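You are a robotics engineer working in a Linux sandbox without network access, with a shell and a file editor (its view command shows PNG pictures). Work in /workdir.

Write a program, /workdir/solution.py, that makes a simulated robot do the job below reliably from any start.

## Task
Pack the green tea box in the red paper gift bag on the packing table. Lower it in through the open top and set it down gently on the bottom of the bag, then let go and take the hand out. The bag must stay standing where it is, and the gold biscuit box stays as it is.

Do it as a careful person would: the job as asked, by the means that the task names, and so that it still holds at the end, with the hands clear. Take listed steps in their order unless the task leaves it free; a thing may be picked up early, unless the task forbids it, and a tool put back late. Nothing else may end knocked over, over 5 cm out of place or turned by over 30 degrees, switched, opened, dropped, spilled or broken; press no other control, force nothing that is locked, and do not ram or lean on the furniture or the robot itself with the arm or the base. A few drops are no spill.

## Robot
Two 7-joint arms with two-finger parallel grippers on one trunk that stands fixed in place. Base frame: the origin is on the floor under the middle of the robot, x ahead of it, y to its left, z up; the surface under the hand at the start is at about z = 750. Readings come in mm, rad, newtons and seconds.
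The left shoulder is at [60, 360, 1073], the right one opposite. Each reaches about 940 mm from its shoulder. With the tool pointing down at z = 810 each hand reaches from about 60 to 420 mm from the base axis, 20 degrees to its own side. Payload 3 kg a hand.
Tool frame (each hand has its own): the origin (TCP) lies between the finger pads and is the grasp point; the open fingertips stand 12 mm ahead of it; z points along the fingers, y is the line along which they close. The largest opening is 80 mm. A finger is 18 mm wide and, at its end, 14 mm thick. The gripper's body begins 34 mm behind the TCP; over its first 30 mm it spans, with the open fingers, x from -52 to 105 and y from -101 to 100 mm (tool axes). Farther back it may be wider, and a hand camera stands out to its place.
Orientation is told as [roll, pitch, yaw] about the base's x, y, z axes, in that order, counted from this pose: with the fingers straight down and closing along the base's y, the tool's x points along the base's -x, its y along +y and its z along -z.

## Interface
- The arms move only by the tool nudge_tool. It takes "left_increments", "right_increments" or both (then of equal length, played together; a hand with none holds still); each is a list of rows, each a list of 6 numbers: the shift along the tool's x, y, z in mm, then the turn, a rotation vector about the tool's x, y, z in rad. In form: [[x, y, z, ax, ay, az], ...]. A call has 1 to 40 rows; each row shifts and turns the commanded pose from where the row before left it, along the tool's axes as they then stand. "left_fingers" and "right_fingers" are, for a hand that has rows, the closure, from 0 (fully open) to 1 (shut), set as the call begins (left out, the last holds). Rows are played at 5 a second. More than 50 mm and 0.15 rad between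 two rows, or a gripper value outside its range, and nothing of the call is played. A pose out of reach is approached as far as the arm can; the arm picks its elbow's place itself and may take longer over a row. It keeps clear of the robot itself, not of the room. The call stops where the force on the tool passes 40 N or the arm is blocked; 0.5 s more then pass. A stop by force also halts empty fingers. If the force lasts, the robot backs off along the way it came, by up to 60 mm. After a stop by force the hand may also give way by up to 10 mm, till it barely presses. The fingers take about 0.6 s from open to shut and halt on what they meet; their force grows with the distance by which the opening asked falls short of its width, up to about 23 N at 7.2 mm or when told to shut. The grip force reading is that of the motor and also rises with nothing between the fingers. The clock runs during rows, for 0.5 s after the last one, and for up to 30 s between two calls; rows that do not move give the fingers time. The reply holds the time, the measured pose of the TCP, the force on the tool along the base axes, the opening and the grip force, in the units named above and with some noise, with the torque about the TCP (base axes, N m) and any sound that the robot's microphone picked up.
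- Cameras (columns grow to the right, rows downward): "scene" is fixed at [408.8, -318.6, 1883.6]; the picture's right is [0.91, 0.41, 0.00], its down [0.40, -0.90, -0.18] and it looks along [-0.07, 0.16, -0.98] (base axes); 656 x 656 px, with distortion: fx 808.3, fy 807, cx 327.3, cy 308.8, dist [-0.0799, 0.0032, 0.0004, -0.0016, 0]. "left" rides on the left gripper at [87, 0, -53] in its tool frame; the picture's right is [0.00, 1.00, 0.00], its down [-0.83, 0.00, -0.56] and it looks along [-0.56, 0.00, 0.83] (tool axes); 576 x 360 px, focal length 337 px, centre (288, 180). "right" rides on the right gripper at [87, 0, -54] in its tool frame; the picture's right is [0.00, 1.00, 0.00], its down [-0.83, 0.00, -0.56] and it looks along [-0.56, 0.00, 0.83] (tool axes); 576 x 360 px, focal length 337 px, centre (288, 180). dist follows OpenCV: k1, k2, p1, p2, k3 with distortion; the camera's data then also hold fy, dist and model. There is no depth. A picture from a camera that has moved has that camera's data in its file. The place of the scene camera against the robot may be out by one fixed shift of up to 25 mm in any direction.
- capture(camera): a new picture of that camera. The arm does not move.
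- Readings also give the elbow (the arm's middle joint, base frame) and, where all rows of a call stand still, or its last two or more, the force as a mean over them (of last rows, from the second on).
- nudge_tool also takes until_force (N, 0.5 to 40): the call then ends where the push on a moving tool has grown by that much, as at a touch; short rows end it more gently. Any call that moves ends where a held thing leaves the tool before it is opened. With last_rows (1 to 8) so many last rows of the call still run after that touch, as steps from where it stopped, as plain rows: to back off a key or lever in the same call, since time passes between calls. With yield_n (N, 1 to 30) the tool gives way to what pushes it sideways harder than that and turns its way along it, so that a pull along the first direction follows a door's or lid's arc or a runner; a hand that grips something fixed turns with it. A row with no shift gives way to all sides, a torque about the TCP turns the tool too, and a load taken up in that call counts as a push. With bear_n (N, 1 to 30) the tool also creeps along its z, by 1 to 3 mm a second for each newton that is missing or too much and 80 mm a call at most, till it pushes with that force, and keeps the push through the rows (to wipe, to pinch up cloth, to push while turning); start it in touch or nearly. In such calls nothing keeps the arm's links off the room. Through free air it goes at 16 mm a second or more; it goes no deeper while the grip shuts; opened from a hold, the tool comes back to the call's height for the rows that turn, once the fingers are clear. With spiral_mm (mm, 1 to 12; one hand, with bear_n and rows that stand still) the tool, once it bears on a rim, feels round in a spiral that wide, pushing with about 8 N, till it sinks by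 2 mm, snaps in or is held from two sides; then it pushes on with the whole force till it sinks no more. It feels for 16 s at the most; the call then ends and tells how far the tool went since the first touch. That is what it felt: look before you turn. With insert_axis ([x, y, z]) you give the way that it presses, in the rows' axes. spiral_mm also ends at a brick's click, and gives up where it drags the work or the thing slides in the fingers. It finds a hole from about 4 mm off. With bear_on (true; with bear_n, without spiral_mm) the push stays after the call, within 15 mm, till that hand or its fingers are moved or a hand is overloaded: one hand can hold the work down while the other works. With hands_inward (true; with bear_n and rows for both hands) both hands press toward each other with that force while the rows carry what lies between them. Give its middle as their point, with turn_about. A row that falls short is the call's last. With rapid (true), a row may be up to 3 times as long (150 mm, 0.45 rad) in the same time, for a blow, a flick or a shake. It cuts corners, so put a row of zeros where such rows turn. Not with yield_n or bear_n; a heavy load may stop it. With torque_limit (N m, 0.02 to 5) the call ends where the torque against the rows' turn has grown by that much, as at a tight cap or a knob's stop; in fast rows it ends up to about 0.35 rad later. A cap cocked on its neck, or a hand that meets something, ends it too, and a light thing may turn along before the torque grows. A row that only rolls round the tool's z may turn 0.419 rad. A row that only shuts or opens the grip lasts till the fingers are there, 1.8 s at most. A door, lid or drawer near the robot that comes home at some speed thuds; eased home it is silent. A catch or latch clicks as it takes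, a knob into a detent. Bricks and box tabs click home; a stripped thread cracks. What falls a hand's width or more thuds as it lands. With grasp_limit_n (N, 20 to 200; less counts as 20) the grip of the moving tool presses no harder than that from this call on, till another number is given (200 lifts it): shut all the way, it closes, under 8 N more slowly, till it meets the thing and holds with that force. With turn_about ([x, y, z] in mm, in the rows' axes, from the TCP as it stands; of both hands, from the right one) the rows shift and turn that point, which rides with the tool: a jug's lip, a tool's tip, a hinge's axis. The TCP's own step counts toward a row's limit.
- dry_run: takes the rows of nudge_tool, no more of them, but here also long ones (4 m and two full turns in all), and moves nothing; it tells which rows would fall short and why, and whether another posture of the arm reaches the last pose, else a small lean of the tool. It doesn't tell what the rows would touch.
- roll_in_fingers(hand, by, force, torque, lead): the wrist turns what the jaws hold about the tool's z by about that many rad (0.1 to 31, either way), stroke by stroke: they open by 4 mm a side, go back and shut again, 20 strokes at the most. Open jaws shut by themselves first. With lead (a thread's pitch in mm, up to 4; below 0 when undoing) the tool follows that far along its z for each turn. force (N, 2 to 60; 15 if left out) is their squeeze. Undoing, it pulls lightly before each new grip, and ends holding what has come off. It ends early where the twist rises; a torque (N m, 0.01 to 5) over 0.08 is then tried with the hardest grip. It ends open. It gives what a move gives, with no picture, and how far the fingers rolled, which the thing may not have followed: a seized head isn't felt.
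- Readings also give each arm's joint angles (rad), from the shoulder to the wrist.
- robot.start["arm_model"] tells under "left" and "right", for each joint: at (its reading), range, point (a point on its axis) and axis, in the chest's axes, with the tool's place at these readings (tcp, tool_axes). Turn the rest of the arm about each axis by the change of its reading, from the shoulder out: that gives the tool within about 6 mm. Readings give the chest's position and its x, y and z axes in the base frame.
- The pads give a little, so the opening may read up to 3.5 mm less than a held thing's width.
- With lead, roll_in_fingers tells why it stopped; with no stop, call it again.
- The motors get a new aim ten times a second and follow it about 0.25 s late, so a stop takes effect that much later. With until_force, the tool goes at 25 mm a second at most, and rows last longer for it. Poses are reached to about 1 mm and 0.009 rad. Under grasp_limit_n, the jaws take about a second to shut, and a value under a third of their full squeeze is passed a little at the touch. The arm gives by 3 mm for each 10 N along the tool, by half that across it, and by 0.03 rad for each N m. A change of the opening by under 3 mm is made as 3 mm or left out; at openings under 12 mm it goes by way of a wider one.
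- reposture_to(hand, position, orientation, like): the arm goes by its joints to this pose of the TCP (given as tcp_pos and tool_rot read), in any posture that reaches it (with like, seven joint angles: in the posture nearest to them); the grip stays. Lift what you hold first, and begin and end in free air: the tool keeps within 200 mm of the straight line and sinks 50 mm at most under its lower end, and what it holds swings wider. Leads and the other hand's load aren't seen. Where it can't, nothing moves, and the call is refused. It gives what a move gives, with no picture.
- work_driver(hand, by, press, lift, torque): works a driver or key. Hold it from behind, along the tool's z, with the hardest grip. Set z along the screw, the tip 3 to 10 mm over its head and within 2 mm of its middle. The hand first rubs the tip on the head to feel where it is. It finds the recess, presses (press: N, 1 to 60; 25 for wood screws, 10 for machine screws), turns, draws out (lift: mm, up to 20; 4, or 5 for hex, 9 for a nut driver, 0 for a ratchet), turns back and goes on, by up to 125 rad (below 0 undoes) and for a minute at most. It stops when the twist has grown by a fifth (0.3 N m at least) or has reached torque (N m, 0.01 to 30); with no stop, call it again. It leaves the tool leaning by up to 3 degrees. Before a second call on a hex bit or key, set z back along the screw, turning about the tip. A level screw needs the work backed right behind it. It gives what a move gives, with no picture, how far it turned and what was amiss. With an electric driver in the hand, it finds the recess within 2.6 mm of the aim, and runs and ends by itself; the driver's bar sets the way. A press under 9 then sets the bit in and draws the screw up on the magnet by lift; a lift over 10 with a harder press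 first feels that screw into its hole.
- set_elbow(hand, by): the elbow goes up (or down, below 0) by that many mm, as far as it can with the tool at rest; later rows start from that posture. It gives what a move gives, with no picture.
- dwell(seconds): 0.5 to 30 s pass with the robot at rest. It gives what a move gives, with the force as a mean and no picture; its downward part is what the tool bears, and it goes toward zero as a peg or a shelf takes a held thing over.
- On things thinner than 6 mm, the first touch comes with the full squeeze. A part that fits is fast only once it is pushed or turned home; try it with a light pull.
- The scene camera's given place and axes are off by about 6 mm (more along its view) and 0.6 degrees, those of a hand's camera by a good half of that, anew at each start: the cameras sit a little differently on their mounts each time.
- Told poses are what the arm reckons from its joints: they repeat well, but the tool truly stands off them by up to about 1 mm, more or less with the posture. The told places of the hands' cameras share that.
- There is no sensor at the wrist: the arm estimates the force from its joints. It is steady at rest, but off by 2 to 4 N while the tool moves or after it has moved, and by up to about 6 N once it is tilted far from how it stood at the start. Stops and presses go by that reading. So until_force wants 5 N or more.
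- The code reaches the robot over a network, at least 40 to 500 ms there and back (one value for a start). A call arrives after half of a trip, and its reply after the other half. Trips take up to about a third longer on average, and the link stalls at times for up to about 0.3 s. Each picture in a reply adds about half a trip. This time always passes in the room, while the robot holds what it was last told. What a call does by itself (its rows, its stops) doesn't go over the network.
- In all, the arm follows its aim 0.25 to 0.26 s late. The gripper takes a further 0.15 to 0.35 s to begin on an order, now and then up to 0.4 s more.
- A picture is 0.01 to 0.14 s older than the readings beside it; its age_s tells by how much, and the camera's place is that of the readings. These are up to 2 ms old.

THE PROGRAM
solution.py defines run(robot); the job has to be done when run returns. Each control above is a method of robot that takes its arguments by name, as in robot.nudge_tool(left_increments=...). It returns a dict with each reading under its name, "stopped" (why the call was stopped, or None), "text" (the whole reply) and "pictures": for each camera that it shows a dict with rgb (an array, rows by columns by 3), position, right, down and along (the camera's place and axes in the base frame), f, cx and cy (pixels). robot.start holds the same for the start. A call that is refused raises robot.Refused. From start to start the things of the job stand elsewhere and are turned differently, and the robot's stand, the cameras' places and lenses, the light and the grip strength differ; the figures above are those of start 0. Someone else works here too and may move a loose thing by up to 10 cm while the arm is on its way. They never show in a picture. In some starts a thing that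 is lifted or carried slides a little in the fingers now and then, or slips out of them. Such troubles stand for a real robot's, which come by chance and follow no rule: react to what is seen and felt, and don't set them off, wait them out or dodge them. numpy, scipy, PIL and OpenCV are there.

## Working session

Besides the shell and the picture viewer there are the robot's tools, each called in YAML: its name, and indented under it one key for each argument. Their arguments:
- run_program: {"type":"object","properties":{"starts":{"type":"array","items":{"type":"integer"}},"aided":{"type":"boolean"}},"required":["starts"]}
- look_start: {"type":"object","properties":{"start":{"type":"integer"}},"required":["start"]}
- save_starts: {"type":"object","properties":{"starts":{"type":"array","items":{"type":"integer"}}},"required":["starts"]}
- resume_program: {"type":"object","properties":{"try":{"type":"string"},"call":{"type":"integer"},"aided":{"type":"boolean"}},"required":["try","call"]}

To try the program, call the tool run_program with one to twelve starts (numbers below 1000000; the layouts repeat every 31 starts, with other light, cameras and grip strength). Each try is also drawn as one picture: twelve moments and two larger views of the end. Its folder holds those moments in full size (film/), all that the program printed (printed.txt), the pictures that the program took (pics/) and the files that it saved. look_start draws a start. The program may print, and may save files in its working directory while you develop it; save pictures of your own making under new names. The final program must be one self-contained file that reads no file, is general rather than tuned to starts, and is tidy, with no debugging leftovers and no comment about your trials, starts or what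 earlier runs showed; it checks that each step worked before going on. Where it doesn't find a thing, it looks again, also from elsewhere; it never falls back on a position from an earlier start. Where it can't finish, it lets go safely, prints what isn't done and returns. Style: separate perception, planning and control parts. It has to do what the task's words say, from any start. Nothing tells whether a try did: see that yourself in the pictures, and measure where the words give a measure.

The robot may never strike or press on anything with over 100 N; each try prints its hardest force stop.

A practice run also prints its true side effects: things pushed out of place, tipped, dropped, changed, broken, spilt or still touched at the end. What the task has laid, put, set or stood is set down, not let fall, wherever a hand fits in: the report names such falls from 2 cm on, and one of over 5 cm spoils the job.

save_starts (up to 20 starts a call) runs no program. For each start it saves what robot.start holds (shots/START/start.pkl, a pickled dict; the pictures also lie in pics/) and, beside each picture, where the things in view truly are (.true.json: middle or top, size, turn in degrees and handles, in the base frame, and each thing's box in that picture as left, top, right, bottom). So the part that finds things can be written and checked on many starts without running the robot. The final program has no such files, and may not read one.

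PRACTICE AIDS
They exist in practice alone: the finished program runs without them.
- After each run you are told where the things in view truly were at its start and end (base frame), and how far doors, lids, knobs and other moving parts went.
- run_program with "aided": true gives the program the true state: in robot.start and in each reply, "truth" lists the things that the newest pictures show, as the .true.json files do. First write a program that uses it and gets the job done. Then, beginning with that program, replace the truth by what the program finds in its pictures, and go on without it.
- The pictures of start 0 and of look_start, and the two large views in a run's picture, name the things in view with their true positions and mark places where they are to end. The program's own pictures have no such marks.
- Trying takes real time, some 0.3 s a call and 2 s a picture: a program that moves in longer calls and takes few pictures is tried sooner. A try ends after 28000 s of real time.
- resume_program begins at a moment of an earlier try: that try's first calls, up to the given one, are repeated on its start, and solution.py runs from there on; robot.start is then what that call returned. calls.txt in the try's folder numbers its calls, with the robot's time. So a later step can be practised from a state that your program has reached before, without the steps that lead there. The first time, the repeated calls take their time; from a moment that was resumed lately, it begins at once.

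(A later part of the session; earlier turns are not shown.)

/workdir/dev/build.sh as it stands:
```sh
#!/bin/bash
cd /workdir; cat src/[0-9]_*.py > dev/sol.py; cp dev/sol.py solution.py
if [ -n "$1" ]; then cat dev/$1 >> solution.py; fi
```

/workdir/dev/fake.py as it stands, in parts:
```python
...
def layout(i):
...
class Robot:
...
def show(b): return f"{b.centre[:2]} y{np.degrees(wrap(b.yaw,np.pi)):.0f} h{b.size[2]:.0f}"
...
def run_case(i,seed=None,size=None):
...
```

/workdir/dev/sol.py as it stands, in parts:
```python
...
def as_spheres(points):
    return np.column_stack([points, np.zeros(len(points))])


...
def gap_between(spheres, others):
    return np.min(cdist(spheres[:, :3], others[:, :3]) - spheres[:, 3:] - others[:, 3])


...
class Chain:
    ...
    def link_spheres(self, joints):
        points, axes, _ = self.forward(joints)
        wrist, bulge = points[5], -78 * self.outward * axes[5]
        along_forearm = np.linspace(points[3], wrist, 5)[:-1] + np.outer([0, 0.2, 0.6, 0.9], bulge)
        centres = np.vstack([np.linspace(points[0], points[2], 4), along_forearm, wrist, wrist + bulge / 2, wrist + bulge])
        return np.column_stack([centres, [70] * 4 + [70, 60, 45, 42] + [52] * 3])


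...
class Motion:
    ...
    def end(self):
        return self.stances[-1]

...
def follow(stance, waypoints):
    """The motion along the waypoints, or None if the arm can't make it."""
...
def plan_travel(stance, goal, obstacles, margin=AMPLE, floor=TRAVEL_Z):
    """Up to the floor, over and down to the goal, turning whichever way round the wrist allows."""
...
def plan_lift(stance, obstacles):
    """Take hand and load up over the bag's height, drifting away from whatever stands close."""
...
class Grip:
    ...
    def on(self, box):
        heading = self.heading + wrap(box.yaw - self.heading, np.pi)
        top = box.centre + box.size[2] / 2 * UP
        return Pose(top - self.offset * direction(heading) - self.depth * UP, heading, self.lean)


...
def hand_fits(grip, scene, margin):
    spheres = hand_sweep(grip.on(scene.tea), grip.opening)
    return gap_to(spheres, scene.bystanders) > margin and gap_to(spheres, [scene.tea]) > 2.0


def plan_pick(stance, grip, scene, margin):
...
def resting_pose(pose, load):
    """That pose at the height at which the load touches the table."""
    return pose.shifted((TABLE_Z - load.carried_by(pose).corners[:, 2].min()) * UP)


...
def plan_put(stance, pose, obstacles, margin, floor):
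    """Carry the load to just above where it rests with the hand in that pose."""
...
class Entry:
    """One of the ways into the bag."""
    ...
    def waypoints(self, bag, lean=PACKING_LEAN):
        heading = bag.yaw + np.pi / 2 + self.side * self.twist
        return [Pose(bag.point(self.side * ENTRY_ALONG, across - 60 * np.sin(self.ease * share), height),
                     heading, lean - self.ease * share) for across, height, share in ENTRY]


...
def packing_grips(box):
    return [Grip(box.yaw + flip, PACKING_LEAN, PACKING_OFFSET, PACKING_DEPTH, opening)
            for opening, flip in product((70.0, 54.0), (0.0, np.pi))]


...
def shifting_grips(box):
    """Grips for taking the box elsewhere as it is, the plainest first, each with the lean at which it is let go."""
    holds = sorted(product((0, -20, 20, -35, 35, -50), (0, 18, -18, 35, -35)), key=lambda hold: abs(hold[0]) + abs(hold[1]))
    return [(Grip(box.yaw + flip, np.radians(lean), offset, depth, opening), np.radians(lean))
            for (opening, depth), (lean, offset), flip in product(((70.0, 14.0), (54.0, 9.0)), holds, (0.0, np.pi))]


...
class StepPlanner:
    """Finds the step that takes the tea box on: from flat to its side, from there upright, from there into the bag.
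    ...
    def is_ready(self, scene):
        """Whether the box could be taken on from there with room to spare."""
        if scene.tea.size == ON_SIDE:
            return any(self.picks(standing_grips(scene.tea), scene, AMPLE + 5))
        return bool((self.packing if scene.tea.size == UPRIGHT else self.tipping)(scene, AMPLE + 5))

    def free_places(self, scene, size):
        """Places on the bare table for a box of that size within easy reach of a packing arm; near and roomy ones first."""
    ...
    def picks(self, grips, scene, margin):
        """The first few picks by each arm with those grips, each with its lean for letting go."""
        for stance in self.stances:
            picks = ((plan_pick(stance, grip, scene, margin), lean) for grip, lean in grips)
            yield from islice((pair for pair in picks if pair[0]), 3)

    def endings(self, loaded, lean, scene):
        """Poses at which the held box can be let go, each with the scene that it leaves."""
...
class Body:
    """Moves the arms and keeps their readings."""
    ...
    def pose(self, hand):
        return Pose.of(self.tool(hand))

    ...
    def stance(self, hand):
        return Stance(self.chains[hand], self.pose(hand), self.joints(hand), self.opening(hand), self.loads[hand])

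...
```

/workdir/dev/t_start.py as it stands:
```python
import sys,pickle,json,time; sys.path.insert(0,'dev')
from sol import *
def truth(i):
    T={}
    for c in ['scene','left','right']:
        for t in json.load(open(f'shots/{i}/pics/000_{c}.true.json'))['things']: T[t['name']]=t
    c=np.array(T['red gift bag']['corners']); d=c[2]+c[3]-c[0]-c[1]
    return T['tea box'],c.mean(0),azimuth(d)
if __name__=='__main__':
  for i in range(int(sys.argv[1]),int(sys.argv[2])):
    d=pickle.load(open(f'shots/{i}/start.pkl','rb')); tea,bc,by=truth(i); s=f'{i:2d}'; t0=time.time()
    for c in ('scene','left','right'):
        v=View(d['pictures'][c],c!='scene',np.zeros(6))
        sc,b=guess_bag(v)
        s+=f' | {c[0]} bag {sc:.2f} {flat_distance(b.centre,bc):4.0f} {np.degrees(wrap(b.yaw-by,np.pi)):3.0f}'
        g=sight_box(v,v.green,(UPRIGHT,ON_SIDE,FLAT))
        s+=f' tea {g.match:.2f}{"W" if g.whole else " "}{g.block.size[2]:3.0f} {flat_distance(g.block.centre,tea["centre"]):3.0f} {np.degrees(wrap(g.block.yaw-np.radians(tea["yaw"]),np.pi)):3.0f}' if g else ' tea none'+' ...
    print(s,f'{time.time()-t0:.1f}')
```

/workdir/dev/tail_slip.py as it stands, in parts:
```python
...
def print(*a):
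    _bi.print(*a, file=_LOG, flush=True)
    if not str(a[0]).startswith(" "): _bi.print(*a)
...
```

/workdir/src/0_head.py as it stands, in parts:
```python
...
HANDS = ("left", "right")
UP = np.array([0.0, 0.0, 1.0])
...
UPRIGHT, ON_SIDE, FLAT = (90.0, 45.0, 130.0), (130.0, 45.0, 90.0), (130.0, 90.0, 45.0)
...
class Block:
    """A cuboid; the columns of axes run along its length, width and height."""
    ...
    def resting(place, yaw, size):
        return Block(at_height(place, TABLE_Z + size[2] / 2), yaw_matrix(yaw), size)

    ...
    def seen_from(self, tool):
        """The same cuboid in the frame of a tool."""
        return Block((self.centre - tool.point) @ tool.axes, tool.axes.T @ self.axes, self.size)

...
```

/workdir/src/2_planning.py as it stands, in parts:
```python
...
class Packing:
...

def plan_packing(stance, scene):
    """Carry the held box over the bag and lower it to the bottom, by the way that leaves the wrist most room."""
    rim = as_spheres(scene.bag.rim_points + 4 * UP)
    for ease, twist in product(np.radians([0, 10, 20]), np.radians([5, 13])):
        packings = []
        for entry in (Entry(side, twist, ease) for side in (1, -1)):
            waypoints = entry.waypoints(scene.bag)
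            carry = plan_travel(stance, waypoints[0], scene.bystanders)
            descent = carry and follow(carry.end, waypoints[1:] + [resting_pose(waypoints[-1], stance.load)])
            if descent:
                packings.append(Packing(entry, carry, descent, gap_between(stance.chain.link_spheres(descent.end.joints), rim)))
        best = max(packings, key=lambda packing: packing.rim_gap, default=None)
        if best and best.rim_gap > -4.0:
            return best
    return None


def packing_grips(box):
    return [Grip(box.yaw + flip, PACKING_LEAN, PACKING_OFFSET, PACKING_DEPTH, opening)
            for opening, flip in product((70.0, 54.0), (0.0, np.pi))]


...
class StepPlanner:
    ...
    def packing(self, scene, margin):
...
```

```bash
        self.scene.tea = self.come_close(pick.approach, pick.descent, *then)
        pose = pick.grip.on(self.scene.tea)
        try:
            body.feel_along(hand, [pose.backed(STAND_OFF - 10), pose])
            expected = self.scene.tea.seen_from(body.tool(hand))
            between = sight_held_box(self.view(hand), body.tool(hand), expected)
            if not between or np.linalg.norm(between.centre - expected.centre) > 7:
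                raise Setback("the tea box is not between the fingers")
            body.take(hand, replace(between, centre=between.centre * [1, 0, 1]))
        except Setback:
            body.set_fingers(hand, pick.grip.opening)
            body.move(hand, [pose.backed(STAND_OFF)], GENTLE_PACE)
            raise
        self.taken_from = body.pose(hand)
        return hand

    def carry_to(self, hand, pose):
        """Take the held box to just above the table, level, with the hand at that place."""
        stance = self.body.stance(hand)
        pose = replace(pose, lean=level_lean(pose, stance.load))
        motion = first_of(plan_put(stance, pose, self.scene.bystanders, margin, floor)
                          for margins in MARGINS for floor in FLOORS for margin in margins)
        if not motion:
            raise Setback("there is no room to put the box down")
        self.travel(motion, GENTLE_PACE)

    def put_down(self, hand, pose):
        """Stand the held box on the table with the hand at that place, and draw the hand back."""
        body = self.body
        self.carry_to(hand, pose)
        self.check_load(hand)
        if abs(level_lean(body.pose(hand), body.loads[hand]) - body.pose(hand).lean) > np.radians(4):
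            self.carry_to(hand, body.pose(hand))
        self.let_go(hand, 12.0)
        body.back_off(hand, STAND_OFF)

    def let_go(self, hand, slack):
        self.body.touch_down(hand, slack)
        self.scene.tea = as_resting(self.body.loads[hand].carried_by(self.body.tool(hand)))
        self.body.set_fingers(hand, RELEASE_OPENING)

    def hover_over_bag(self, hand):
        """Carry the held box over the bag's mouth, following the bag if it has been moved; gives the way in."""
        body = self.body
        for _ in range(3):
            packing = plan_packing(body.stance(hand), self.scene)
            if not packing:
                raise Setback("the hand can't get into the bag from here")
            self.make_room(packing.carry, packing.descent)
            body.move(hand, packing.carry.waypoints)
            view, load_seen = self.check_load(hand)
            fit = fit_rim(view, self.scene.bag, (20, 12, 6, 4))
            if fit.match > 0.6 and displacement(fit.bag, self.scene.bag, 100.0) < 10:
                lean = level_lean(packing.descent.end.pose, body.loads[hand])
                if not load_seen or abs(lean - PACKING_LEAN) > np.radians(6):
                    raise Setback("the box has shifted in the fingers")
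                return packing.entry.waypoints(self.scene.bag, lean)
            self.measure_bag()
        raise Setback("the bag is not where it was measured")

    # ---- Steps ----

    def pack(self, step):
        """Take the box, lower it to the bottom of the bag, let go and take the hand out."""
        body, hand = self.body, self.pick_up(step.pick, step.lift)
        body.move(hand, step.lift.waypoints[:1], GENTLE_PACE)
        body.move(hand, step.lift.waypoints[1:])
        way_in = self.hover_over_bag(hand)
        way_in.append(resting_pose(way_in[-1], body.loads[hand]).shifted(20 * UP))
        try:
            body.feel_along(hand, way_in)
            self.let_go(hand, 18.0)
        finally:
            height = body.pose(hand).point[2]
            body.move(hand, [pose for pose in reversed(way_in) if pose.point[2] > height], (8.0, 0.03))

    def move(self, step):
        self.put_down(self.pick_up(step.pick), step.pose)

    def push(self, step):
        self.come_close(step.approach, step.stroke)
        hand, way = step.stroke.hand, step.stroke.waypoints
        self.body.feel_along(hand, way[:1])
        self.body.move(hand, way[1:], PUSH_PACE)
        self.scene.tea = Block.resting(way[-1].point, self.scene.tea.yaw, ON_SIDE)

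    def choose_step(self):
        """Measure the boxes and plan; if nothing can be done, see more of the table round the tea box and plan again."""
        self.measure_gold(self.measure_tea())
        for round_about in ((), ALL_ROUND):
            for bearing in round_about:
                self.look_at(self.scene.tea.centre + 180 * direction(bearing), ALL_ROUND, 450.0)
            self.scene.clutter = Clutter(self.table_views, self.scene.tea)
            stances = [self.body.stance(hand) for hand in self.hands]
            able = packers(stances, self.scene)
            step = able and StepPlanner(stances, able).next_step(self.scene)
            if step:
                return step
        raise Setback("no arm finds a way to take the box into the bag")

    def clear_hands(self):
        """Stand a held box down where it came from, open the fingers and take the hands up."""
        for hand in HANDS:
            if self.body.loads[hand]:
                self.put_down(hand, self.taken_from)
            self.body.set_fingers(hand, max(self.body.opening(hand), RELEASE_OPENING))
            stance = self.body.stance(hand)
            lift = lowest(stance.spheres[:len(HAND_SPHERES)]) < RIM_Z and plan_lift(stance, self.scene.everything)
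            if lift:
                self.travel(lift)

    # ---- The whole ----

    def run(self):
        steps, setbacks, bag_unsure = 0, [], True
        while steps <= MOST_STEPS and len(setbacks) < MOST_SETBACKS:
            try:
                self.clear_hands()
                if bag_unsure and self.sees_box_in_bag():
                    print("The tea box is in the bag.")
                    return
                step = self.choose_step()
                {Pack: self.pack, Move: self.move, Push: self.push}[type(step)](step)
                steps, bag_unsure = steps + 1, isinstance(step, Pack)
            except Setback as setback:
                print(f"Setback: {setback}.")
                setbacks, bag_unsure, self.table_views = setbacks + [setback], True, []
                if isinstance(setback, Slip):
                    self.scene.tea = Block.resting(setback.place, 0.0, UPRIGHT)
        self.give_up()

    def give_up(self):
        try:
            self.clear_hands()
        except Setback as setback:
            print(f"The hands could not be cleared: {setback}.")
        print("Not done: the tea box is not packed in the bag.")


def run(robot):
    Job(robot).run()
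E
cat > dev/fake.py <<'E'
"""Kinematic stand-in for the robot: perception replaced by truth."""
import sys,pickle,json,time,os; sys.path.insert(0,'dev')
import sol
from sol import *
from t_start import truth
np.set_printoptions(suppress=True,linewidth=200,precision=0)
def layout(i):
    f=f'dev/lay_{i}.pkl'
    if not os.path.exists(f):
        d=pickle.load(open(f'shots/{i}/start.pkl','rb')); tea,bc,by=truth(i); S=[]
        for c in ('scene','left','right'):
            v=View(d['pictures'][c],c!='scene',np.zeros(6)); S.append(sight_box(v,v.gold,(UPRIGHT,)))
        gold=best_box(S,0.4)
        known={2:(650,-203),3:(738,230),4:(730,-70),5:(559,230),6:(784,-70),7:(528,330),8:(547,-20),9:(650,-55),10:(650,400),11:(584,-120),12:(539,-70)}
        if i in known: gold=Block.resting(known[i],np.pi/2,UPRIGHT)
        if direction(by+np.pi/2)@bc<0: by+=np.pi
        d=dict(d,pictures={})
        pickle.dump((d,bc,by,tea['centre'],np.radians(tea['yaw']),gold.centre,gold.yaw),open(f,'wb'))
    d,bc,by,tc,ty,gc,gy=pickle.load(open(f,'rb'))
    return d,Scene(Bag(at_height(bc,RIM_Z),by),Block.resting(tc,ty,UPRIGHT),Block.resting(gc,gy,UPRIGHT))
class World: pass
W=World()
class FakeView:
    def __init__(s,*a): s.green='g'; s.gold='o'
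    def mounted(s,m): return s
class FakeClutter(Clutter):
    def __init__(s,views,tea):
        g=level_grid(s.CELL,TABLE_Z); p=g.reshape(-1,3); by=W.y0
        bare=(p[:,0]>290)&(p[:,0]<950)&(p[:,1]<by+780)&(p[:,1]>by-500)&(np.linalg.norm(p-tea.centre,axis=1)<380)
        for b in W.others: bare&=b.distance(p+UP)>6
        bare&=(W.bag.block.distance(p+UP)>25)&(W.gold.distance(p+UP)>15)
        bare|=tea.distance(p)<20
        s.corner,s.room=g[0,0,:2],s.CELL*cv2.distanceTransform(bare.reshape(g.shape[:2]).astype(np.uint8),cv2.DIST_L2,5)
sol.View=FakeView; sol.Clutter=FakeClutter; sol.fit_mount=lambda *a:np.zeros(6)
sol.guess_bag=lambda v:(1.0,W.bag); sol.fit_rim=lambda *a:RimFit(W.bag,1,1000,200)
sol.sight_box=lambda v,c,s:Sighting(W.tea if c=='g' else W.gold,1.0,True)
sol.refit_box=lambda *a:Sighting(W.tea,1.0,True); sol.sight_held_box=lambda v,t,e:e
class Robot:
    class Refused(Exception): pass
    def __init__(s,d):
        s.start=dict(d,pictures={'scene':{1:1}}); s.r=dict(d); s.b=Body(s); s.held=None; s.rows=0; s.heldrows=0
    def capture(s,camera): return {'pictures':{camera:{1:1}}}
    def nudge_tool(s,**k):
        h='left' if 'left_increments' in k else 'right'; s.b.readings=s.r; T=s.b.tool(h); q=s.b.joints(h); ch=copy(s.b.chains[h]); ch.low=ch.low-0.1; ch.high=ch.high+0.1
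        r=dict(s.r,stopped=None)
        if h+'_fingers' in k:
            w=80*(1-k[h+'_fingers'])
            if w<40: w=44; s.held=(h,W.tea.seen_from(T))
            elif s.held and s.held[0]==h: W.tea=as_resting(s.held[1].carried_by(T)); s.held=None
            r[h+'_gripper_width']=w
        for row in k[h+'_increments']:
            N=Frame(T.point+T.axes@row[:3],T.axes@turn_matrix(row[3:])); q2=ch.track(q,N)
            if q2 is None: print('   short'); break
            T,q=N,q2; s.rows+=1
            if s.held and s.held[0]==h:
                z=s.held[1].carried_by(T).corners[:,2].min()
                if z<TABLE_Z+1 and k.get('until_force'): r['stopped']='touch'; break
        r[h+'_tcp_pos']=T.point; r[h+'_tool_rot']=Rotation.from_matrix(T.axes@TOOL_AT_ZERO).as_euler('xyz'); r[h+'_joint angles']=q
        s.r=r; return r
def show(b): return f"{b.centre[:2]} y{np.degrees(wrap(b.yaw,np.pi)):.0f} h{b.size[2]:.0f}"
class J(Job):
    def choose_step(s):
        t=time.time(); st=super().choose_step(); t=time.time()-t
        if isinstance(st,Push): OUT.append(f"{'tip' if len(st.stroke.waypoints)>6 else 'drag'} {st.stroke.hand[0]} g{gap_to(st.stroke.spheres,s.scene.bystanders):.0f} {t:.0f}s")
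        else:
            g=st.pick.grip; o=f"{type(st).__name__} {st.pick.approach.hand[0]} ln{np.degrees(g.lean):.0f} o{g.offset:.0f} w{g.opening:.0f} g{gap_to(st.pick.descent.spheres,s.scene.bystanders):.0f} {t:.0f}s"
            OUT.append(o)
        return st
    def push(s,st):
        super().push(st); w=st.stroke.waypoints
        if len(w)>6:
            u=at_height(w[-1].point-w[0].point,0); u/=np.linalg.norm(u); W.tea=Block.resting(W.tea.centre+79*u,W.tea.yaw,ON_SIDE)
        else: W.tea=Block.resting(w[-1].point,W.tea.yaw,FLAT)
    def travel(s,m,pace=None):
        if m.start.load and pace: OUT.append(f"(up{max(x.load.carried_by(x.pose).corners[:,2].min() for x in m.stances)-750:.0f} d{flat_distance(m.start.pose.point,m.end.pose.point):.0f})")
        super().travel(m,pace)
OUT=[]
def run_case(i,seed=None,size=None):
    d,sc=layout(i%31); d=dict(layout(i)[0]); W.bag,W.tea,W.gold=sc.bag,sc.tea,sc.gold; W.y0=y=sc.bag.centre[1] if i%31!=1 else -50
    W.others=[Block.resting((500,y+615),0,(45,45,78)),Block.resting((480,y+470),2.0,(140,16,16)),Block.resting((480,y+700),0,(80,110,20)),Block.resting((700,y+660),0,(90,60,5))]
    if seed is not None:
        rng=np.random.default_rng(seed*100+i)
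        while True:
            r=rng.uniform(20,100 if size==UPRIGHT else 160); t=Block.resting(sc.tea.centre+r*direction(rng.uniform(0,7)),rng.uniform(0,7),size)
            if gap_to(edge_spheres(t),[W.bag.block,W.gold,*W.others])>8 and 300<t.corners[:,0].min() and t.corners[:,0].max()<940: W.tea=t; break
    OUT.clear(); first=show(W.tea); sol.print=lambda *a:OUT.append(str(a[0])); t=time.time()
    J(Robot(d)).run()
    print(f"{i:2d} {first}:",' | '.join(OUT).replace('The tea box is in the bag.','OK'),f'{time.time()-t:.0f}s',flush=True)
if __name__=='__main__':
    a=sys.argv[1:]; ids=[int(x) for x in a[0].split(',')] if ',' in a[0] else range(*map(int,a[0].split('-')))
    for i in ids:
        run_case(i,*((int(a[1]),{'u':UPRIGHT,'s':ON_SIDE,'f':FLAT}[a[2]]) if len(a)>1 else ()))
E
bash dev/build.sh; export OMP_NUM_THREADS=1 OPENBLAS_NUM_THREADS=1; (timeout 550 python3 dev/fake.py 0-16 > /tmp/a.txt 2>&1 &) ; timeout 550 python3 dev/fake.py 16-31 > /tmp/b.txt 2>&1; sleep 5; cat /tmp/a.txt /tmp/b.txt
```

```text
Traceback (most recent call last):
  File "/workdir/dev/fake.py", line 92, in <module>
    run_case(i,*((int(a[1]),{'u':UPRIGHT,'s':ON_SIDE,'f':FLAT}[a[2]]) if len(a)>1 else ()))
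    ~~~~~~~~^^^^^^^^^^^^^^^^^^^^^^^^^^^^^^^^^^^^^^^^^^^^^^^^^^^^^^^^^^^^^^^^^^^^^^^^^^^^^^^
  File "/workdir/dev/fake.py", line 79, in run_case
    d,sc=layout(i%31); d=dict(layout(i)[0]); W.bag,W.tea,W.gold=sc.bag,sc.tea,sc.gold; W.y0=y=sc.bag.centre[1] if i%31!=1 else -50
         ~~~~~~^^^^^^
  File "/workdir/dev/fake.py", line 12, in layout
    v=View(d['pictures'][c],c!='scene',np.zeros(6)); S.append(sight_box(v,v.gold,(UPRIGHT,)))
                                                              ~~~~~~~~~^^^^^^^^^^^^^^^^^^^^^
  File "/workdir/dev/sol.py", line 436, in sight_box
    sighting = refit_box(view, colour, guess)
  File "/workdir/dev/fake.py", line 37, in <lambda>
    sol.refit_box=lambda *a:Sighting(W.tea,1.0,True); sol.sight_held_box=lambda v,t,e:e
                                     ^^^^^
AttributeError: 'World' object has no attribute 'tea'
Traceback (most recent call last):
  File "/workdir/dev/fake.py", line 92, in <module>
    run_case(i,*((int(a[1]),{'u':UPRIGHT,'s':ON_SIDE,'f':FLAT}[a[2]]) if len(a)>1 else ()))
    ~~~~~~~~^^^^^^^^^^^^^^^^^^^^^^^^^^^^^^^^^^^^^^^^^^^^^^^^^^^^^^^^^^^^^^^^^^^^^^^^^^^^^^^
  File "/workdir/dev/fake.py", line 79, in run_case
    d,sc=layout(i%31); d=dict(layout(i)[0]); W.bag,W.tea,W.gold=sc.bag,sc.tea,sc.gold; W.y0=y=sc.bag.centre[1] if i%31!=1 else -50
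         ~~~~~~^^^^^^
  File "/workdir/dev/fake.py", line 12, in layout
    v=View(d['pictures'][c],c!='scene',np.zeros(6)); S.append(sight_box(v,v.gold,(UPRIGHT,)))
                                                              ~~~~~~~~~^^^^^^^^^^^^^^^^^^^^^
  File "/workdir/dev/sol.py", line 436, in sight_box
    sighting = refit_box(view, colour, guess)
  File "/workdir/dev/fake.py", line 37, in <lambda>
    sol.refit_box=lambda *a:Sighting(W.tea,1.0,True); sol.sight_held_box=lambda v,t,e:e
                                     ^^^^^
AttributeError: 'World' object has no attribute 'tea'
```

```bash
cd /workdir && python3 - <<'E'
s=open('dev/fake.py').read()
s=s.replace("class World: pass","for _i in range(40): layout(_i)\nclass World: pass")
open('dev/fake.py','w').write(s)
E
export OMP_NUM_THREADS=1 OPENBLAS_NUM_THREADS=1; python3 dev/fake.py 0-1; (timeout 500 python3 dev/fake.py 1-16 > /tmp/a.txt 2>&1 &) ; timeout 500 python3 dev/fake.py 16-31 > /tmp/b.txt 2>&1; sleep 15; cat /tmp/a.txt /tmp/b.txt
```

```text
 0 [333. -70.] y-90 h130: Pack r ln22 o28 w70 g24 1s | OK 2s
 1 [813. 361.] y45 h130: Setback: no arm finds a way to take the box into the bag. | Setback: no arm finds a way to take the box into the bag. | Setback: no arm finds a way to take the box into the bag. | Setback: no arm finds a way to take the box into the bag. | Setback: no arm finds a way to take the box into the bag. | Setback: no arm finds a way to take the box into the bag. | Setback: no arm finds a way to take the box into the bag. | Not done: the tea box is not packed in the bag. 22s
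 2 [ 479. -167.] y-75 h130: Move r ln-50 o18 w70 g32 1s | (up20 d83) | Setback: the other arm can't get out of the way. | Setback: the other arm can't get out of the way. | Setback: the other arm can't get out of the way. | Setback: the other arm can't get out of the way. | Setback: the other arm can't get out of the way. | Setback: the other arm can't get out of the way. | Setback: the other arm can't get out of the way. | Not done: the tea box is not packed in the bag. 9s
 3 [629. 339.] y38 h130: Pack l ln22 o28 w70 g39 0s | OK 1s
 4 [454. -18.] y-41 h130: Pack r ln22 o28 w70 g37 1s | OK 2s
 5 [559. 332.] y30 h130: Pack l ln22 o28 w70 g23 0s | OK 1s
 6 [746.  35.] y-29 h130: Move r ln-20 o0 w70 g32 2s | (up20 d140) | Pack r ln22 o28 w70 g14 1s | OK 3s
 7 [378. 330.] y-90 h130: Pack r ln22 o28 w70 g17 0s | OK 1s
 8 [397. -20.] y-90 h130: Pack r ln22 o28 w70 g28 1s | OK 2s
 9 [638. 140.] y-45 h130: Move r ln0 o0 w70 g53 1s | (up20 d77) | Pack r ln22 o28 w70 g27 1s | OK 3s
10 [731. 359.] y-70 h130: Pack l ln22 o28 w70 g17 0s | OK 1s
16 [584. 335.] y15 h130: Pack l ln22 o28 w54 g12 0s | OK 1s
17 [589. -96.] y69 h130: Move r ln-20 o18 w70 g13 2s | (up20 d57) | Pack r ln22 o28 w70 g26 1s | OK 4s
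18 [567.  50.] y-25 h130: Pack r ln22 o28 w70 g42 1s | OK 2s
19 [493. 326.] y-70 h130: Move l ln-35 o0 w70 g39 1s | (up20 d47) | Pack l ln22 o28 w70 g23 0s | OK 1s
20 [ 319. -120.] y-90 h130: Move r ln0 o0 w70 g20 1s | (up20 d21) | Pack r ln22 o28 w70 g39 1s | OK 3s
21 [566. 319.] y16 h130: Pack l ln22 o28 w70 g26 0s | OK 1s
22 [632.   4.] y43 h130: Pack r ln22 o28 w70 g28 1s | OK 2s
23 [591. 124.] y88 h130: Pack r ln22 o28 w70 g51 1s | OK 2s
24 [515. 140.] y67 h130: Move l ln20 o0 w54 g9 1s | (up20 d110) | Pack l ln22 o28 w70 g56 0s | OK 1s
25 [356. 330.] y-90 h130: Pack r ln22 o28 w70 g27 0s | OK 1s
26 [331. -70.] y-90 h130: Pack r ln22 o28 w70 g24 1s | OK 2s
27 [ 314. -120.] y-90 h130: Move r ln0 o0 w70 g20 1s | (up20 d26) | Pack r ln22 o28 w70 g41 1s | OK 3s
28 [538. 642.] y-83 h130: Pack l ln22 o28 w70 g21 1s | OK 1s
29 [593. -32.] y65 h130: Move r ln0 o0 w70 g25 1s | (up20 d47) | Pack r ln22 o28 w70 g25 1s | OK 3s
30 [524. -60.] y-26 h130: Move r ln0 o-35 w70 g13 1s | (up20 d99) | Pack r ln22 o28 w70 g36 1s | OK 3s
```

```bash
cd /workdir && cat /tmp/a.txt | tail -6 | cut -c1-300; export OMP_NUM_THREADS=1 OPENBLAS_NUM_THREADS=1; cat > /tmp/d1.py <<'E'
import sys; sys.path.insert(0,'dev')
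from fake import *
np.set_printoptions(precision=2)
for i in (1,32):
    d,sc=layout(i); b=Body(Robot(d)); print(show(sc.tea),show(sc.gold),sc.bag.centre,np.degrees(sc.bag.yaw))
    for h in HANDS:
        st=b.stance(h); print(h,st.chain.shoulder,st.pose.point,st.joints)
        box = Block.resting(np.zeros(2), 0.0, UPRIGHT); load = box.seen_from(packing_grips(box)[0].on(box)); st=replace(st,opening=45,load=load)
        for ease,twist,side in product((0,10,20),(5,13),(1,-1)):
            e=Entry(side,np.radians(twist),np.radians(ease)); w=e.waypoints(sc.bag); c=plan_travel(st,w[0],sc.bystanders); de=c and follow(c.end,w[1:]+[resting_pose(w[-1],load)])
            print('  ',ease,twist,side,w[0].point,bool(c),de and (de.end.joints,gap_between(st.chain.link_spheres(de.end.joints),as_spheres(sc.bag.rim_points+4*UP))))
E
python3 /tmp/d1.py
```

```text
10 [731. 359.] y-70 h130: Pack l ln22 o28 w70 g17 0s | OK 1s
11 [ 453. -154.] y70 h130: Move r ln-35 o18 w70 g15 1s | (up20 d68) | Move r ln0 o0 w70 g27 1s | (up20 d42) | Pack r ln22 o28 w70 g44 1s | OK 4s
12 [470. -90.] y86 h130: Move r ln-20 o18 w54 g1 1s | (up20 d92) | Pack r ln22 o28 w70 g29 1s | OK 3s
13 [634.  85.] y37 h130: Pack r ln22 o28 w70 g36 1s | OK 2s
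14 [480.  -5.] y32 h130: Pack r ln22 o28 w70 g54 1s | OK 2s
15 [582.  55.] y-56 h130: Pack r ln22 o28 w70 g27 1s | OK 2s
[813. 361.] y45 h130 [904.37 238.31] y45 h130 [ 742.5    35.25 1046.  ] -138.21421946339896
left [  60.   360.1 1073. ] [ 465.9  321.3 1278.2] [ 0.02 -0.45  0.05  1.99  0.02  1.59  0.07]
   0 5 1 [ 682.09   18.81 1210.  ] False None
   0 5 -1 [ 765.6    93.44 1210.  ] False None
   0 13 1 [ 682.09   18.81 1210.  ] False None
   0 13 -1 [ 765.6    93.44 1210.  ] False None
   10 5 1 [ 675.14   26.58 1210.  ] False None
   10 5 -1 [ 758.66  101.21 1210.  ] False None
   10 13 1 [ 675.14   26.58 1210.  ] False None
   10 13 -1 [ 758.66  101.21 1210.  ] False None
   20 5 1 [ 668.41   34.11 1210.  ] True (array([ 0.44,  0.97,  0.13,  1.04, -0.19,  1.52, -3.31]), np.float64(-5.478201890120168))
   20 5 -1 [ 751.92  108.74 1210.  ] False None
   20 13 1 [ 668.41   34.11 1210.  ] True None
   20 13 -1 [ 751.92  108.74 1210.  ] False None
right [  60.  -359.9 1073. ] [ 498.2 -154.9 1294. ] [ 0.3  -0.21  0.12  1.72  0.02  1.62  0.42]
   0 5 1 [ 682.09   18.81 1210.  ] False None
   0 5 -1 [ 765.6    93.44 1210.  ] False None
   0 13 1 [ 682.09   18.81 1210.  ] False None
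   0 13 -1 [ 765.6    93.44 1210.  ] False None
   10 5 1 [ 675.14   26.58 1210.  ] False None
   10 5 -1 [ 758.66  101.21 1210.  ] False None
   10 13 1 [ 675.14   26.58 1210.  ] False None
   10 13 -1 [ 758.66  101.21 1210.  ] False None
   20 5 1 [ 668.41   34.11 1210.  ] False None
   20 5 -1 [ 751.92  108.74 1210.  ] False None
   20 13 1 [ 668.41   34.11 1210.  ] False None
   20 13 -1 [ 751.92  108.74 1210.  ] False None
[813. 361.] y45 h130 [931.35 259.2 ] y44 h130 [ 742.5    35.25 1046.  ] -138.21421946339896
left [  60.03  359.81 1072.9 ] [ 525.2  348.7 1282.3] [ 0.07 -0.27 -0.04  1.82 -0.01  1.59  0.03]
   0 5 1 [ 682.09   18.81 1210.  ] False None
   0 5 -1 [ 765.6    93.44 1210.  ] False None
   0 13 1 [ 682.09   18.81 1210.  ] False None
   0 13 -1 [ 765.6    93.44 1210.  ] False None
   10 5 1 [ 675.14   26.58 1210.  ] False None
   10 5 -1 [ 758.66  101.21 1210.  ] False None
   10 13 1 [ 675.14   26.58 1210.  ] False None
   10 13 -1 [ 758.66  101.21 1210.  ] False None
   20 5 1 [ 668.41   34.11 1210.  ] True (array([ 0.43,  0.97,  0.16,  1.05, -0.21,  1.51, -3.3 ]), np.float64(-4.992954819292123))
   20 5 -1 [ 751.92  108.74 1210.  ] False None
   20 13 1 [ 668.41   34.11 1210.  ] True None
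   20 13 -1 [ 751.92  108.74 1210.  ] False None
right [  60.17 -360.19 1072.9 ] [ 580.  -148.2 1276.2] [ 0.3   0.03  0.08  1.5  -0.    1.61  0.39]
   0 5 1 [ 682.09   18.81 1210.  ] False None
   0 5 -1 [ 765.6    93.44 1210.  ] False None
   0 13 1 [ 682.09   18.81 1210.  ] False None
   0 13 -1 [ 765.6    93.44 1210.  ] False None
   10 5 1 [ 675.14   26.58 1210.  ] False None
   10 5 -1 [ 758.66  101.21 1210.  ] False None
   10 13 1 [ 675.14   26.58 1210.  ] False None
   10 13 -1 [ 758.66  101.21 1210.  ] False None
   20 5 1 [ 668.41   34.11 1210.  ] False None
   20 5 -1 [ 751.92  108.74 1210.  ] False None
   20 13 1 [ 668.41   34.11 1210.  ] False None
   20 13 -1 [ 751.92  108.74 1210.  ] False None
```

```bash
cd /workdir && cut -c1-220 runs/010_start1/log.txt | tail -32; echo; cut -c1-220 runs/012_start1/log.txt | head -20
```

```text
    fit_mount: [ 0.3  3.2 -2.3]
    fit_mount: [-2.9  0.2 -0.1]
    sight_box: tea [799.8 340.3 815. ] y44.9 m0.83 True
    sight_box: tea [818.5 365.1 815. ] y45.0 m0.91 False
    sight_box: tea [808.6 361.5 815. ] y45.5 m0.91 False
    sight_box: gold [904.2 238.4 815. ] y44.8 m0.71 True
    sight_box: gold [ 592.1 -100.9  815. ] y-63.9 m0.50 True
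    sight_box: gold [866.9 262.5 815. ] y82.0 m0.49 False
Setback: the bag is out of reach.
Setback: the bag is out of reach.
Setback: the bag is out of reach.
Setback: the bag is out of reach.
Setback: the bag is out of reach.
Setback: the bag is out of reach.
Setback: the bag is out of reach.
Setback: the bag is out of reach.
Setback: the bag is out of reach.
Setback: the bag is out of reach.
Not done: the tea box is not packed; the bag is out of reach.cut: runs/010_start1/log.txt: No such file or directory
```

```bash
cd /workdir && ls runs/010_start1 runs/009_start1; cut -c1-250 runs/010_start1/printed.txt | tail -30; cat dev/tail_x.py | head -50
```

```text
runs/009_start1:
pics

runs/010_start1:
calls.txt
film
film.png
log.pkl
pics
printed.txt
solution.py
left t 25.3 at [ 399.5  500.3 1202. ] err [-0.5  0.3  2. ] [-0.375  0.004 -0.917] F [-0.3, 2.0, 0.0] w 80.0 []
   dry: left hand would fall short: row 1, 2, 3, 4, 5, 6, 7, 8 (row 1: joint 2, 7 at its end (1 is at the shoulder); short by 1.0 mm and 0.105 rad; another posture of the arm reaches the last pose)
   txt: ['left hand out of reach, approached as far as the arm can: row 1 (row 1: joint 2, 7 at its end (1 is at the shoulder); short by 1.0 mm and 0.105 rad)', "left joints allow a turn about the tool's z of: [6.283, 0.0]"] [0.394, 1.719, -2.515, 1.
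left t 26.4 at [ 397.5  500.5 1192.3] err [ -2.5   0.5 242.3] [0.332 0.004 0.812] F [-1.1, 3.1, 1.2] w 80.0 []
   dry: left hand would fall short: row 1 (row 1: joint 2, 7 at its end (1 is at the shoulder); short by 26.0 mm and 0.087 rad; another posture of the arm reaches the last pose)
   txt: ['left hand out of reach, approached as far as the arm can: row 1 (row 1: joint 2, 7 at its end (1 is at the shoulder); short by 26.0 mm and 0.087 rad)', "left joints allow a turn about the tool's z of: [6.283, 0.0]"] [0.443, 1.723, -2.478, 1
left t 31.2 at [ 400.8  500.6 1300.1] err [0.8 0.6 0.1] [ 0.001 -0.003  0.003] F [-2.1, 2.5, -2.2] w 80.0 []
   dry: every row is in reach
   txt: ["left joints allow a turn about the tool's z of: [4.538, -2.094]"] [1.391, 1.25, -2.456, 2.136, 0.632, 1.674, 0.262]
left t 34.3 at [ 399.8  499.9 1300.4] err [-0.2 -0.1  0.4] [ 0.004 -0.005 -0.005] F [-1.9, 2.4, -0.4] w 80.0 []
   dry: every row is in reach
   txt: ["left joints allow a turn about the tool's z of: [2.967, -3.84]"] [1.71, 0.763, -2.525, 1.986, 0.417, 1.799, -0.862]
right t 37.5 at [ 4.9900e+02 -1.1000e+00  1.2014e+03] err [-1.  -1.1  1.4] [-0.002  0.003 -0.   ] F [0.5, 0.0, 2.7] w 80.0 []
   dry: every row is in reach
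   txt: ["right joints allow a turn about the tool's z of: [0.698, -5.061]"] [0.152, -0.072, 0.627, 1.855, -0.349, 1.258, 1.398]
right t 42.9 at [5.007e+02 5.000e-01 1.199e+03] err [ 0.7  0.5 -1. ] [ 0.002 -0.006  0.005] F [0.6, -0.4, 0.7] w 80.0 []
   dry: every row is in reach
   txt: ["right joints allow a turn about the tool's z of: [0.0, -6.283]"] [-1.614, -1.244, 1.136, 1.203, 1.012, 2.3, 2.07]
right t 44.9 at [4.9450e+02 1.0000e+00 1.1975e+03] err [44.5  1.  -2.5] [ 0.348 -0.002  0.87 ] F [-1.6, -0.4, 1.3] w 80.0 []
   dry: right hand would fall short: row 2, 3, 4, 5, 6, 7, 8 (row 2: joint 7 at its end (1 is at the shoulder); short by 6.0 mm and 0.122 rad; another posture of the arm reaches the last pose)
   txt: ['right hand out of reach, approached as far as the arm can: row 2 (row 2: joint 7 at its end (1 is at the shoulder); short by 6.0 mm and 0.122 rad)', "right joints allow a turn about the tool's z of: [0.0, -5.76]"] [-1.922, -1.578, 0.581, 1.
right t 46.0 at [4.9470e+02 9.0000e-01 1.1974e+03] err [44.7  0.9 -2.6] [6.070e-01 1.000e-03 1.517e+00] F [-1.3, -0.4, 1.3] w 80.0 []
   dry: right hand would fall short: row 1, 2, 3, 4, 5, 6, 7, 8, 9, 10, 11, 12 (row 1: joint 7 at its end (1 is at the shoulder); short by 4.0 mm and 0.14 rad; another posture of the arm reaches the last pose)
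   txt: ['right hand out of reach, approached as far as the arm can: row 1 (row 1: joint 7 at its end (1 is at the shoulder); short by 4.0 mm and 0.14 rad)', "right joints allow a turn about the tool's z of: [0.0, -5.76]"] [-1.922, -1.578, 0.583, 1.1
right t 48.3 at [ 450.  -100.1 1300.3] err [ 0.  -0.1  0.3] [ 0.002  0.005 -0.002] F [0.1, 0.7, 0.8] w 80.0 []
   dry: every row is in reach
   txt: ["right joints allow a turn about the tool's z of: [1.047, -5.411]"] [-1.7, -1.435, 0.607, 1.604, 1.286, 2.508, 1.019]
right t 51.2 at [ 450.  -100.1 1300.6] err [ 0.  -0.1  0.6] [ 0.002 -0.007  0.005] F [0.1, 0.8, 0.0] w 80.0 []
   dry: every row is in reach
   txt: ["right joints allow a turn about the tool's z of: [2.443, -4.014]"] [-1.567, -1.326, 0.719, 1.611, 1.168, 2.382, -0.326]

np.set_printoptions(suppress=True, linewidth=200, precision=1)
def _tea(r):
    t = r.get("truth"); t = t["things"] if isinstance(t, dict) else t
    return [(x['centre'], x['yaw'], x['tilt'], x['foot_top_z']) for x in t if x["name"] == "tea box"]
def run(robot):
    job = Job(robot); body = job.body; hand = "left"
    job.scene = Scene(Bag(np.array([501, -400, RIM_Z]), np.radians(-93)), None, Block.resting((645, -205), np.pi/2, UPRIGHT))
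    body.nudge(hand, [[0.0]*6]*4, left_fingers=0.0)
    out = np.radians(219); first = True; home = np.array([440, 92, 750.])
    R0, PRESS = 9, 7
    for du, dl, dyaw, dz in ((0,0,0,0), (3.5,0,0,0), (-4,0,0,0), (0,6,4,0), (0,-8,-4,0), (0,0,0,2), (0,0,0,-2), (-6,0,0,0)):
        t = _tea(body.readings)[0]
        if t[3][1] > 800: print("not flat"); break
        out += wrap(np.radians(t[1]) - out, np.pi); o = out + np.radians(dyaw)
        u = direction(o); pivot = at_height(t[0], TABLE_Z + dz) + (50 + du) * u + dl * direction(o + np.pi/2)
        tip = np.array([0, -40.0, 12.0]); h = 45 - 80 * np.sin(np.radians(R0))
        def at(th, du, dz, roll):
            a = np.arctan2(h, 90) + np.radians(th); r = np.hypot(h, 90)
            p = Pose(pivot + (du - r * np.cos(a)) * u + (dz + r * np.sin(a)) * UP, o + np.pi / 2, 0.0, np.radians(roll)); return p.shifted(-p.axes @ tip)
        if first: job.travel(plan_travel(body.stance(hand), at(0, -13, 5, -R0), [])); first = False
        else: body.move(hand, [at(0, -13, 90, -R0), at(0, -13, 5, -R0)], (15, .08))
        way = [at(0, 0, 5, -R0), at(0, 0, -PRESS, -R0), at(0, 0, -PRESS, -R0)]
        way += [at(th, 0, dz, roll) for th, dz, roll in ((12,-7,3),(24,-7,15),(36,-4,27),(48,-1,35),(60,0,36),(72,2,36),(86,6,36))]
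        print(sum(len(a.steps_to(b,5.,.06)) for a,b in zip([body.pose(hand)]+way,way))); r = body.play(hand, way, (5.0, 0.06)); F = body.readings[hand + "_wrist_force"]; mid = _tea(body.readings); print(body.pose(hand), way[-1], body.joints(hand).round(2).tolist(), body.readings['text'][-400:])
        g = body.pose(hand).backed(60); print(body.play(hand, [g], (8.0, 0.03)), body.pose(hand), g, body.joints(hand).round(2).tolist(), body.readings['text'][-400:]); return
        t = _tea(body.readings)[0]; print((du, dl, dyaw, dz), r, F, mid, "->", t, f"moved {(t[0] - pivot) @ u:.0f}")
        if t[3][1] > 800:
            out += wrap(np.radians(t[1]) - out, np.pi); u = direction(out)
            g = Pose(at_height(t[0], 828), out + np.pi / 2, 0.0)
            body.move(hand, [g.shifted(70 * UP), g], (15, .08)); body.nudge(hand, [[0.0]*6]*5, left_fingers=1.0)
            out = np.radians(219); u = direction(out); e = home + 45 * u
            def lay(r): return Pose(e + (22.5*np.cos(r) - 78*np.sin(r)) * u + (1 + 22.5*np.sin(r) + 78*np.cos(r)) * UP, out + np.pi/2, 0.0, -r)
            body.move(hand, [g.shifted(3*UP), lay(0), lay(.3), lay(.62)], (10, .08)); body.nudge(hand, [[0.0]*6]*5, left_fingers=0.0)
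            body.move(hand, [body.pose(hand).backed(70)], (10.0, 0.03))
```

```bash
cd /workdir && python3 - <<'E'
p='src/2_planning.py'; s=open(p).read()
old=s[s.index("def plan_packing(stance, scene):"):s.index("def packing_grips(box):")]
new='''def plan_packing(stance, scene):
    """Carry the held box over the bag and lower it to the bottom, by the plainest way that leaves the wrist room."""
    rim, packings = as_spheres(scene.bag.rim_points + 4 * UP), []
    for ease, twist in product(np.radians([0, 10, 20]), np.radians([5, 13])):
        for entry in (Entry(side, twist, ease) for side in (1, -1)):
            waypoints = entry.waypoints(scene.bag)
            carry = plan_travel(stance, waypoints[0], scene.bystanders)
            descent = carry and follow(carry.end, waypoints[1:] + [resting_pose(waypoints[-1], stance.load)])
            if descent:
                packings.append(Packing(entry, carry, descent, gap_between(stance.chain.link_spheres(descent.end.joints), rim)))
        if any(packing.rim_gap > -4.0 for packing in packings):
            break
    return max((packing for packing in packings if packing.rim_gap > -10.0), key=lambda packing: packing.rim_gap, default=None)


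'''
s=s.replace(old,new); open(p,'w').write(s)
E
bash dev/build.sh; export OMP_NUM_THREADS=1 OPENBLAS_NUM_THREADS=1; cat > /tmp/d1.py <<'E'
import sys; sys.path.insert(0,'dev')
from fake import *
np.set_printoptions(precision=2)
g=sol.plan_giving_way
def gw(idle,busy,swept,obs):
    r=g(idle,busy,swept,obs); print(idle.chain.hand,idle.pose.point,idle.joints,'busy',busy.pose.point,busy.joints,gap_between(idle.spheres,swept),gap_between(idle.spheres,busy.spheres),r and r.end.pose.point)
    if not r:
        from scipy.spatial.distance import cdist
        a=idle.spheres; D=cdist(a[:,:3],swept[:,:3])-a[:,3:]-swept[:,3]; i,j=np.unravel_index(D.argmin(),D.shape); print(i,len(a),a[i],swept[j]); sys.exit()
    return r
sol.plan_giving_way=gw
run_case(1); run_case(2)
E
python3 /tmp/d1.py
```

```text
 1 [813. 361.] y45 h130: Setback: no arm finds a way to take the box into the bag. | Setback: no arm finds a way to take the box into the bag. | Setback: no arm finds a way to take the box into the bag. | Setback: no arm finds a way to take the box into the bag. | Setback: no arm finds a way to take the box into the bag. | Setback: no arm finds a way to take the box into the bag. | Setback: no arm finds a way to take the box into the bag. | Not done: the tea box is not packed in the bag. 23s
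left [ 329.4  -66.3 1328.6] [ 0.85 -0.11  0.14  1.52  0.02  1.72  0.99] busy [ 554.89 -403.05 1269.61] [-0.08  0.17  0.    1.29 -0.01  2.13 -0.03] -11.932858128409421 134.00995446397658 [ 273.61   21.97 1326.  ]
left [ 273.61   21.97 1326.  ] [ 0.85 -0.43  0.11  1.85  0.05  1.72  0.96] busy [ 532.1  -152.77 1193.61] [0.18 0.17 0.23 1.49 0.03 1.92 0.16] -13.813316856835783 91.31738353877279 [ 374.27  259.74 1326.  ]
right [ 349.72 -111.51  920.64] [ 0.32 -0.28  0.43  2.85 -2.26  0.37 -0.43] busy [ 250.    -35.02 1178.61] [ 2.07 -0.93 -0.8   2.48 -0.64  1.   -3.1 ] 2.6301842674553697 95.49976170356314 None
38 41 [ 255.81 -174.86 1114.32   52.  ] [ 264.26 -160.74 1173.71    7.  ]
```

```bash
cd /workdir && export OMP_NUM_THREADS=1 OPENBLAS_NUM_THREADS=1; cat > /tmp/d1.py <<'E'
import sys; sys.path.insert(0,'dev')
from fake import *
np.set_printoptions(precision=2)
def ns(self,scene):
    print([ (s.chain.hand,s.pose.point,s.joints) for s in self.stances],len(self.packing_stances))
    st=self.packing_stances[0]
    for g in packing_grips(scene.tea): 
        p=plan_pick(st,g,scene,1); l=p and plan_lift(p.loaded,scene.bystanders); print(np.degrees(g.heading),hand_fits(g,scene,1),bool(p),bool(l),l and bool(plan_packing(l.end,scene)))
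    print(self.free_places(scene,UPRIGHT)[:10])
    for pick,lean in self.picks(shifting_grips(scene.tea),scene,12):
        E=list(islice(self.endings(pick.loaded,lean,scene),30)); print(pick.grip,len(E))
        for pose,after in E[:8]:
            print('   ',after.tea.centre,np.degrees(pose.heading),bool(plan_put(pick.loaded,pose,scene.bystanders,12,770)),self.is_ready(after))
    sys.exit()
sol.StepPlanner.next_step=ns
pk=sol.packers
def packers2(st,sc):
    st=list(st); r=pk(st,sc); print('packers',len(r),[(s.pose.point,s.joints) for s in st][0]); return r
sol.packers=packers2
run_case(1)
E
python3 /tmp/d1.py | head -60
```

```text
packers 1 (array([ 465.9,  321.3, 1278.2]), array([ 0.02, -0.45,  0.05,  1.99,  0.02,  1.59,  0.07]))
packers 0 (array([ 774.13,  322.13, 1193.61]), array([-0.22,  0.36,  0.44,  1.39, -0.56,  1.2 , -2.03]))
packers 0 (array([ 758.02,  181.  , 1178.61]), array([-0.58,  0.46,  1.07,  1.55, -0.67,  0.99, -2.52]))
packers 0 (array([ 758.02,  181.  , 1178.61]), array([-0.58,  0.46,  1.07,  1.55, -0.67,  0.99, -2.52]))
packers 0 (array([ 774.13,  322.13, 1193.61]), array([-0.52,  0.46,  0.86,  1.38, -0.76,  1.28, -1.94]))
packers 0 (array([ 758.02,  181.  , 1178.61]), array([-2.07, -0.41,  2.18,  1.58,  0.31,  0.89, -3.06]))
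packers 0 (array([ 758.02,  181.  , 1178.61]), array([-2.07, -0.41,  2.18,  1.58,  0.31,  0.89, -3.06]))
packers 0 (array([ 774.13,  322.13, 1193.61]), array([-0.34,  0.39,  0.61,  1.39, -0.63,  1.22, -1.99]))
packers 0 (array([ 758.02,  181.  , 1178.61]), array([-0.62,  0.5 ,  1.13,  1.55, -0.73,  1.01, -2.5 ]))
packers 0 (array([ 758.02,  181.  , 1178.61]), array([-0.62,  0.5 ,  1.13,  1.55, -0.73,  1.01, -2.5 ]))
packers 0 (array([ 774.13,  322.13, 1193.61]), array([-0.55,  0.48,  0.92,  1.38, -0.8 ,  1.3 , -1.92]))
packers 0 (array([ 758.02,  181.  , 1178.61]), array([-2.01, -0.45,  2.1 ,  1.57,  0.37,  0.9 , -3.09]))
packers 0 (array([ 758.02,  181.  , 1178.61]), array([-2.01, -0.45,  2.1 ,  1.57,  0.37,  0.9 , -3.09]))
packers 0 (array([ 774.13,  322.13, 1193.61]), array([-0.43,  0.42,  0.73,  1.39, -0.69,  1.25, -1.97]))
packers 0 (array([ 758.02,  181.  , 1178.61]), array([-2.19, -0.36,  2.34,  1.58,  0.2 ,  0.87, -3.  ]))
packers 0 (array([ 758.02,  181.  , 1178.61]), array([-2.19, -0.36,  2.34,  1.58,  0.2 ,  0.87, -3.  ]))
packers 0 (array([ 774.13,  322.13, 1193.61]), array([-2.18, -0.58,  2.01,  1.41,  0.23,  1.12, -2.43]))
packers 0 (array([ 758.02,  181.  , 1178.61]), array([-2.38, -0.31,  2.57,  1.59,  0.07,  0.86, -2.92]))
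packers 0 (array([ 758.02,  181.  , 1178.61]), array([-2.38, -0.31,  2.57,  1.59,  0.07,  0.86, -2.92]))
packers 0 (array([ 774.13,  399.87, 1193.61]), array([-2.43, -0.67,  1.87,  1.35,  1.07,  1.44,  1.84]))
packers 0 (array([ 758.02,  181.  , 1178.61]), array([-0.73,  1.05,  1.71,  1.5 , -1.39,  1.43, -2.3 ]))
 1 [813. 361.] y45 h130: Setback: no arm finds a way to take the box into the bag. | Setback: no arm finds a way to take the box into the bag. | Setback: no arm finds a way to take the box into the bag. | Setback: no arm finds a way to take the box into the bag. | Setback: no arm finds a way to take the box into the bag. | Setback: no arm finds a way to take the box into the bag. | Setback: no arm finds a way to take the box into the bag. | Not done: the tea box is not packed in the bag. 29s
```

```bash
cd /workdir && for s in 3 4 5 6 8 10 11; do grep -A12 'entry' runs/012_start$s/log.txt | grep 'entry\|stopped in' | sed -e 's/ F\[[^]]*\]//' | cut -c1-130; done
```

```text
    entry side -1 tw5 ease0 rim-2.0 q[0.57, 0.42, 0.1, 2.01, 0.17, 1.05, -2.73]
  t60 l 11r [461.3   7.6 870.7] hd-8 ln22 w44.0 q[0.63, 0.42, 0.04, 2.0, 0.2, 1.06, -2.75] stopped in row 10 (left hand): the forc
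    entry side -1 tw5 ease0 rim-0.7 q[0.22, 0.14, -0.09, 2.44, 0.14, 0.94, -2.97]
  t64 r 12r [ 462.5 -292.7  871.2] hd-8 ln22 w43.9 q[0.23, 0.13, -0.09, 2.44, 0.13, 0.94, -2.96] stopped in row 9 (right hand): th
    entry side -1 tw5 ease0 rim0.5 q[0.43, 0.43, 0.25, 2.01, 0.11, 1.05, -2.67]
  t145 l 12r [462.1   7.5 871.5] hd-8 ln22 w43.9 q[0.39, 0.43, 0.29, 2.01, 0.08, 1.04, -2.66] stopped in row 11 (left hand): the f
    entry side -1 tw5 ease0 rim-0.7 q[-0.24, 0.14, 0.37, 2.44, 0.06, 0.94, -2.91]
  t100 r 11r [ 461.7 -292.2  870.9] hd-8 ln22 w44.2 q[-0.16, 0.14, 0.29, 2.44, 0.07, 0.93, -2.92] stopped in row 10 (right hand): 
    entry side -1 tw5 ease0 rim-0.1 q[0.64, 0.3, -0.43, 2.24, 0.3, 1.03, -2.99]
  t56 r 12r [ 509.5 -240.   871.4] hd-8 ln22 w44.1 q[0.61, 0.29, -0.39, 2.24, 0.28, 1.02, -2.98] stopped in row 11 (right hand): t
    entry side -1 tw5 ease0 rim-0.5 q[0.56, 0.29, -0.05, 2.21, 0.18, 1.01, -2.9]
  t59 l 11r [463.4 109.4 871.7] hd-9 ln22 w44.1 q[0.58, 0.29, -0.07, 2.21, 0.18, 1.02, -2.91] stopped in row 9 (left hand): the fo
    entry side -1 tw5 ease0 rim0.8 q[1.05, 0.24, -1.02, 2.44, 0.32, 0.99, -3.22]
  t146 r 12r [ 463.1 -341.9  871.6] hd-8 ln21 w43.8 q[0.97, 0.21, -0.93, 2.45, 0.28, 0.96, -3.19] stopped in row 10 (right hand): 
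```

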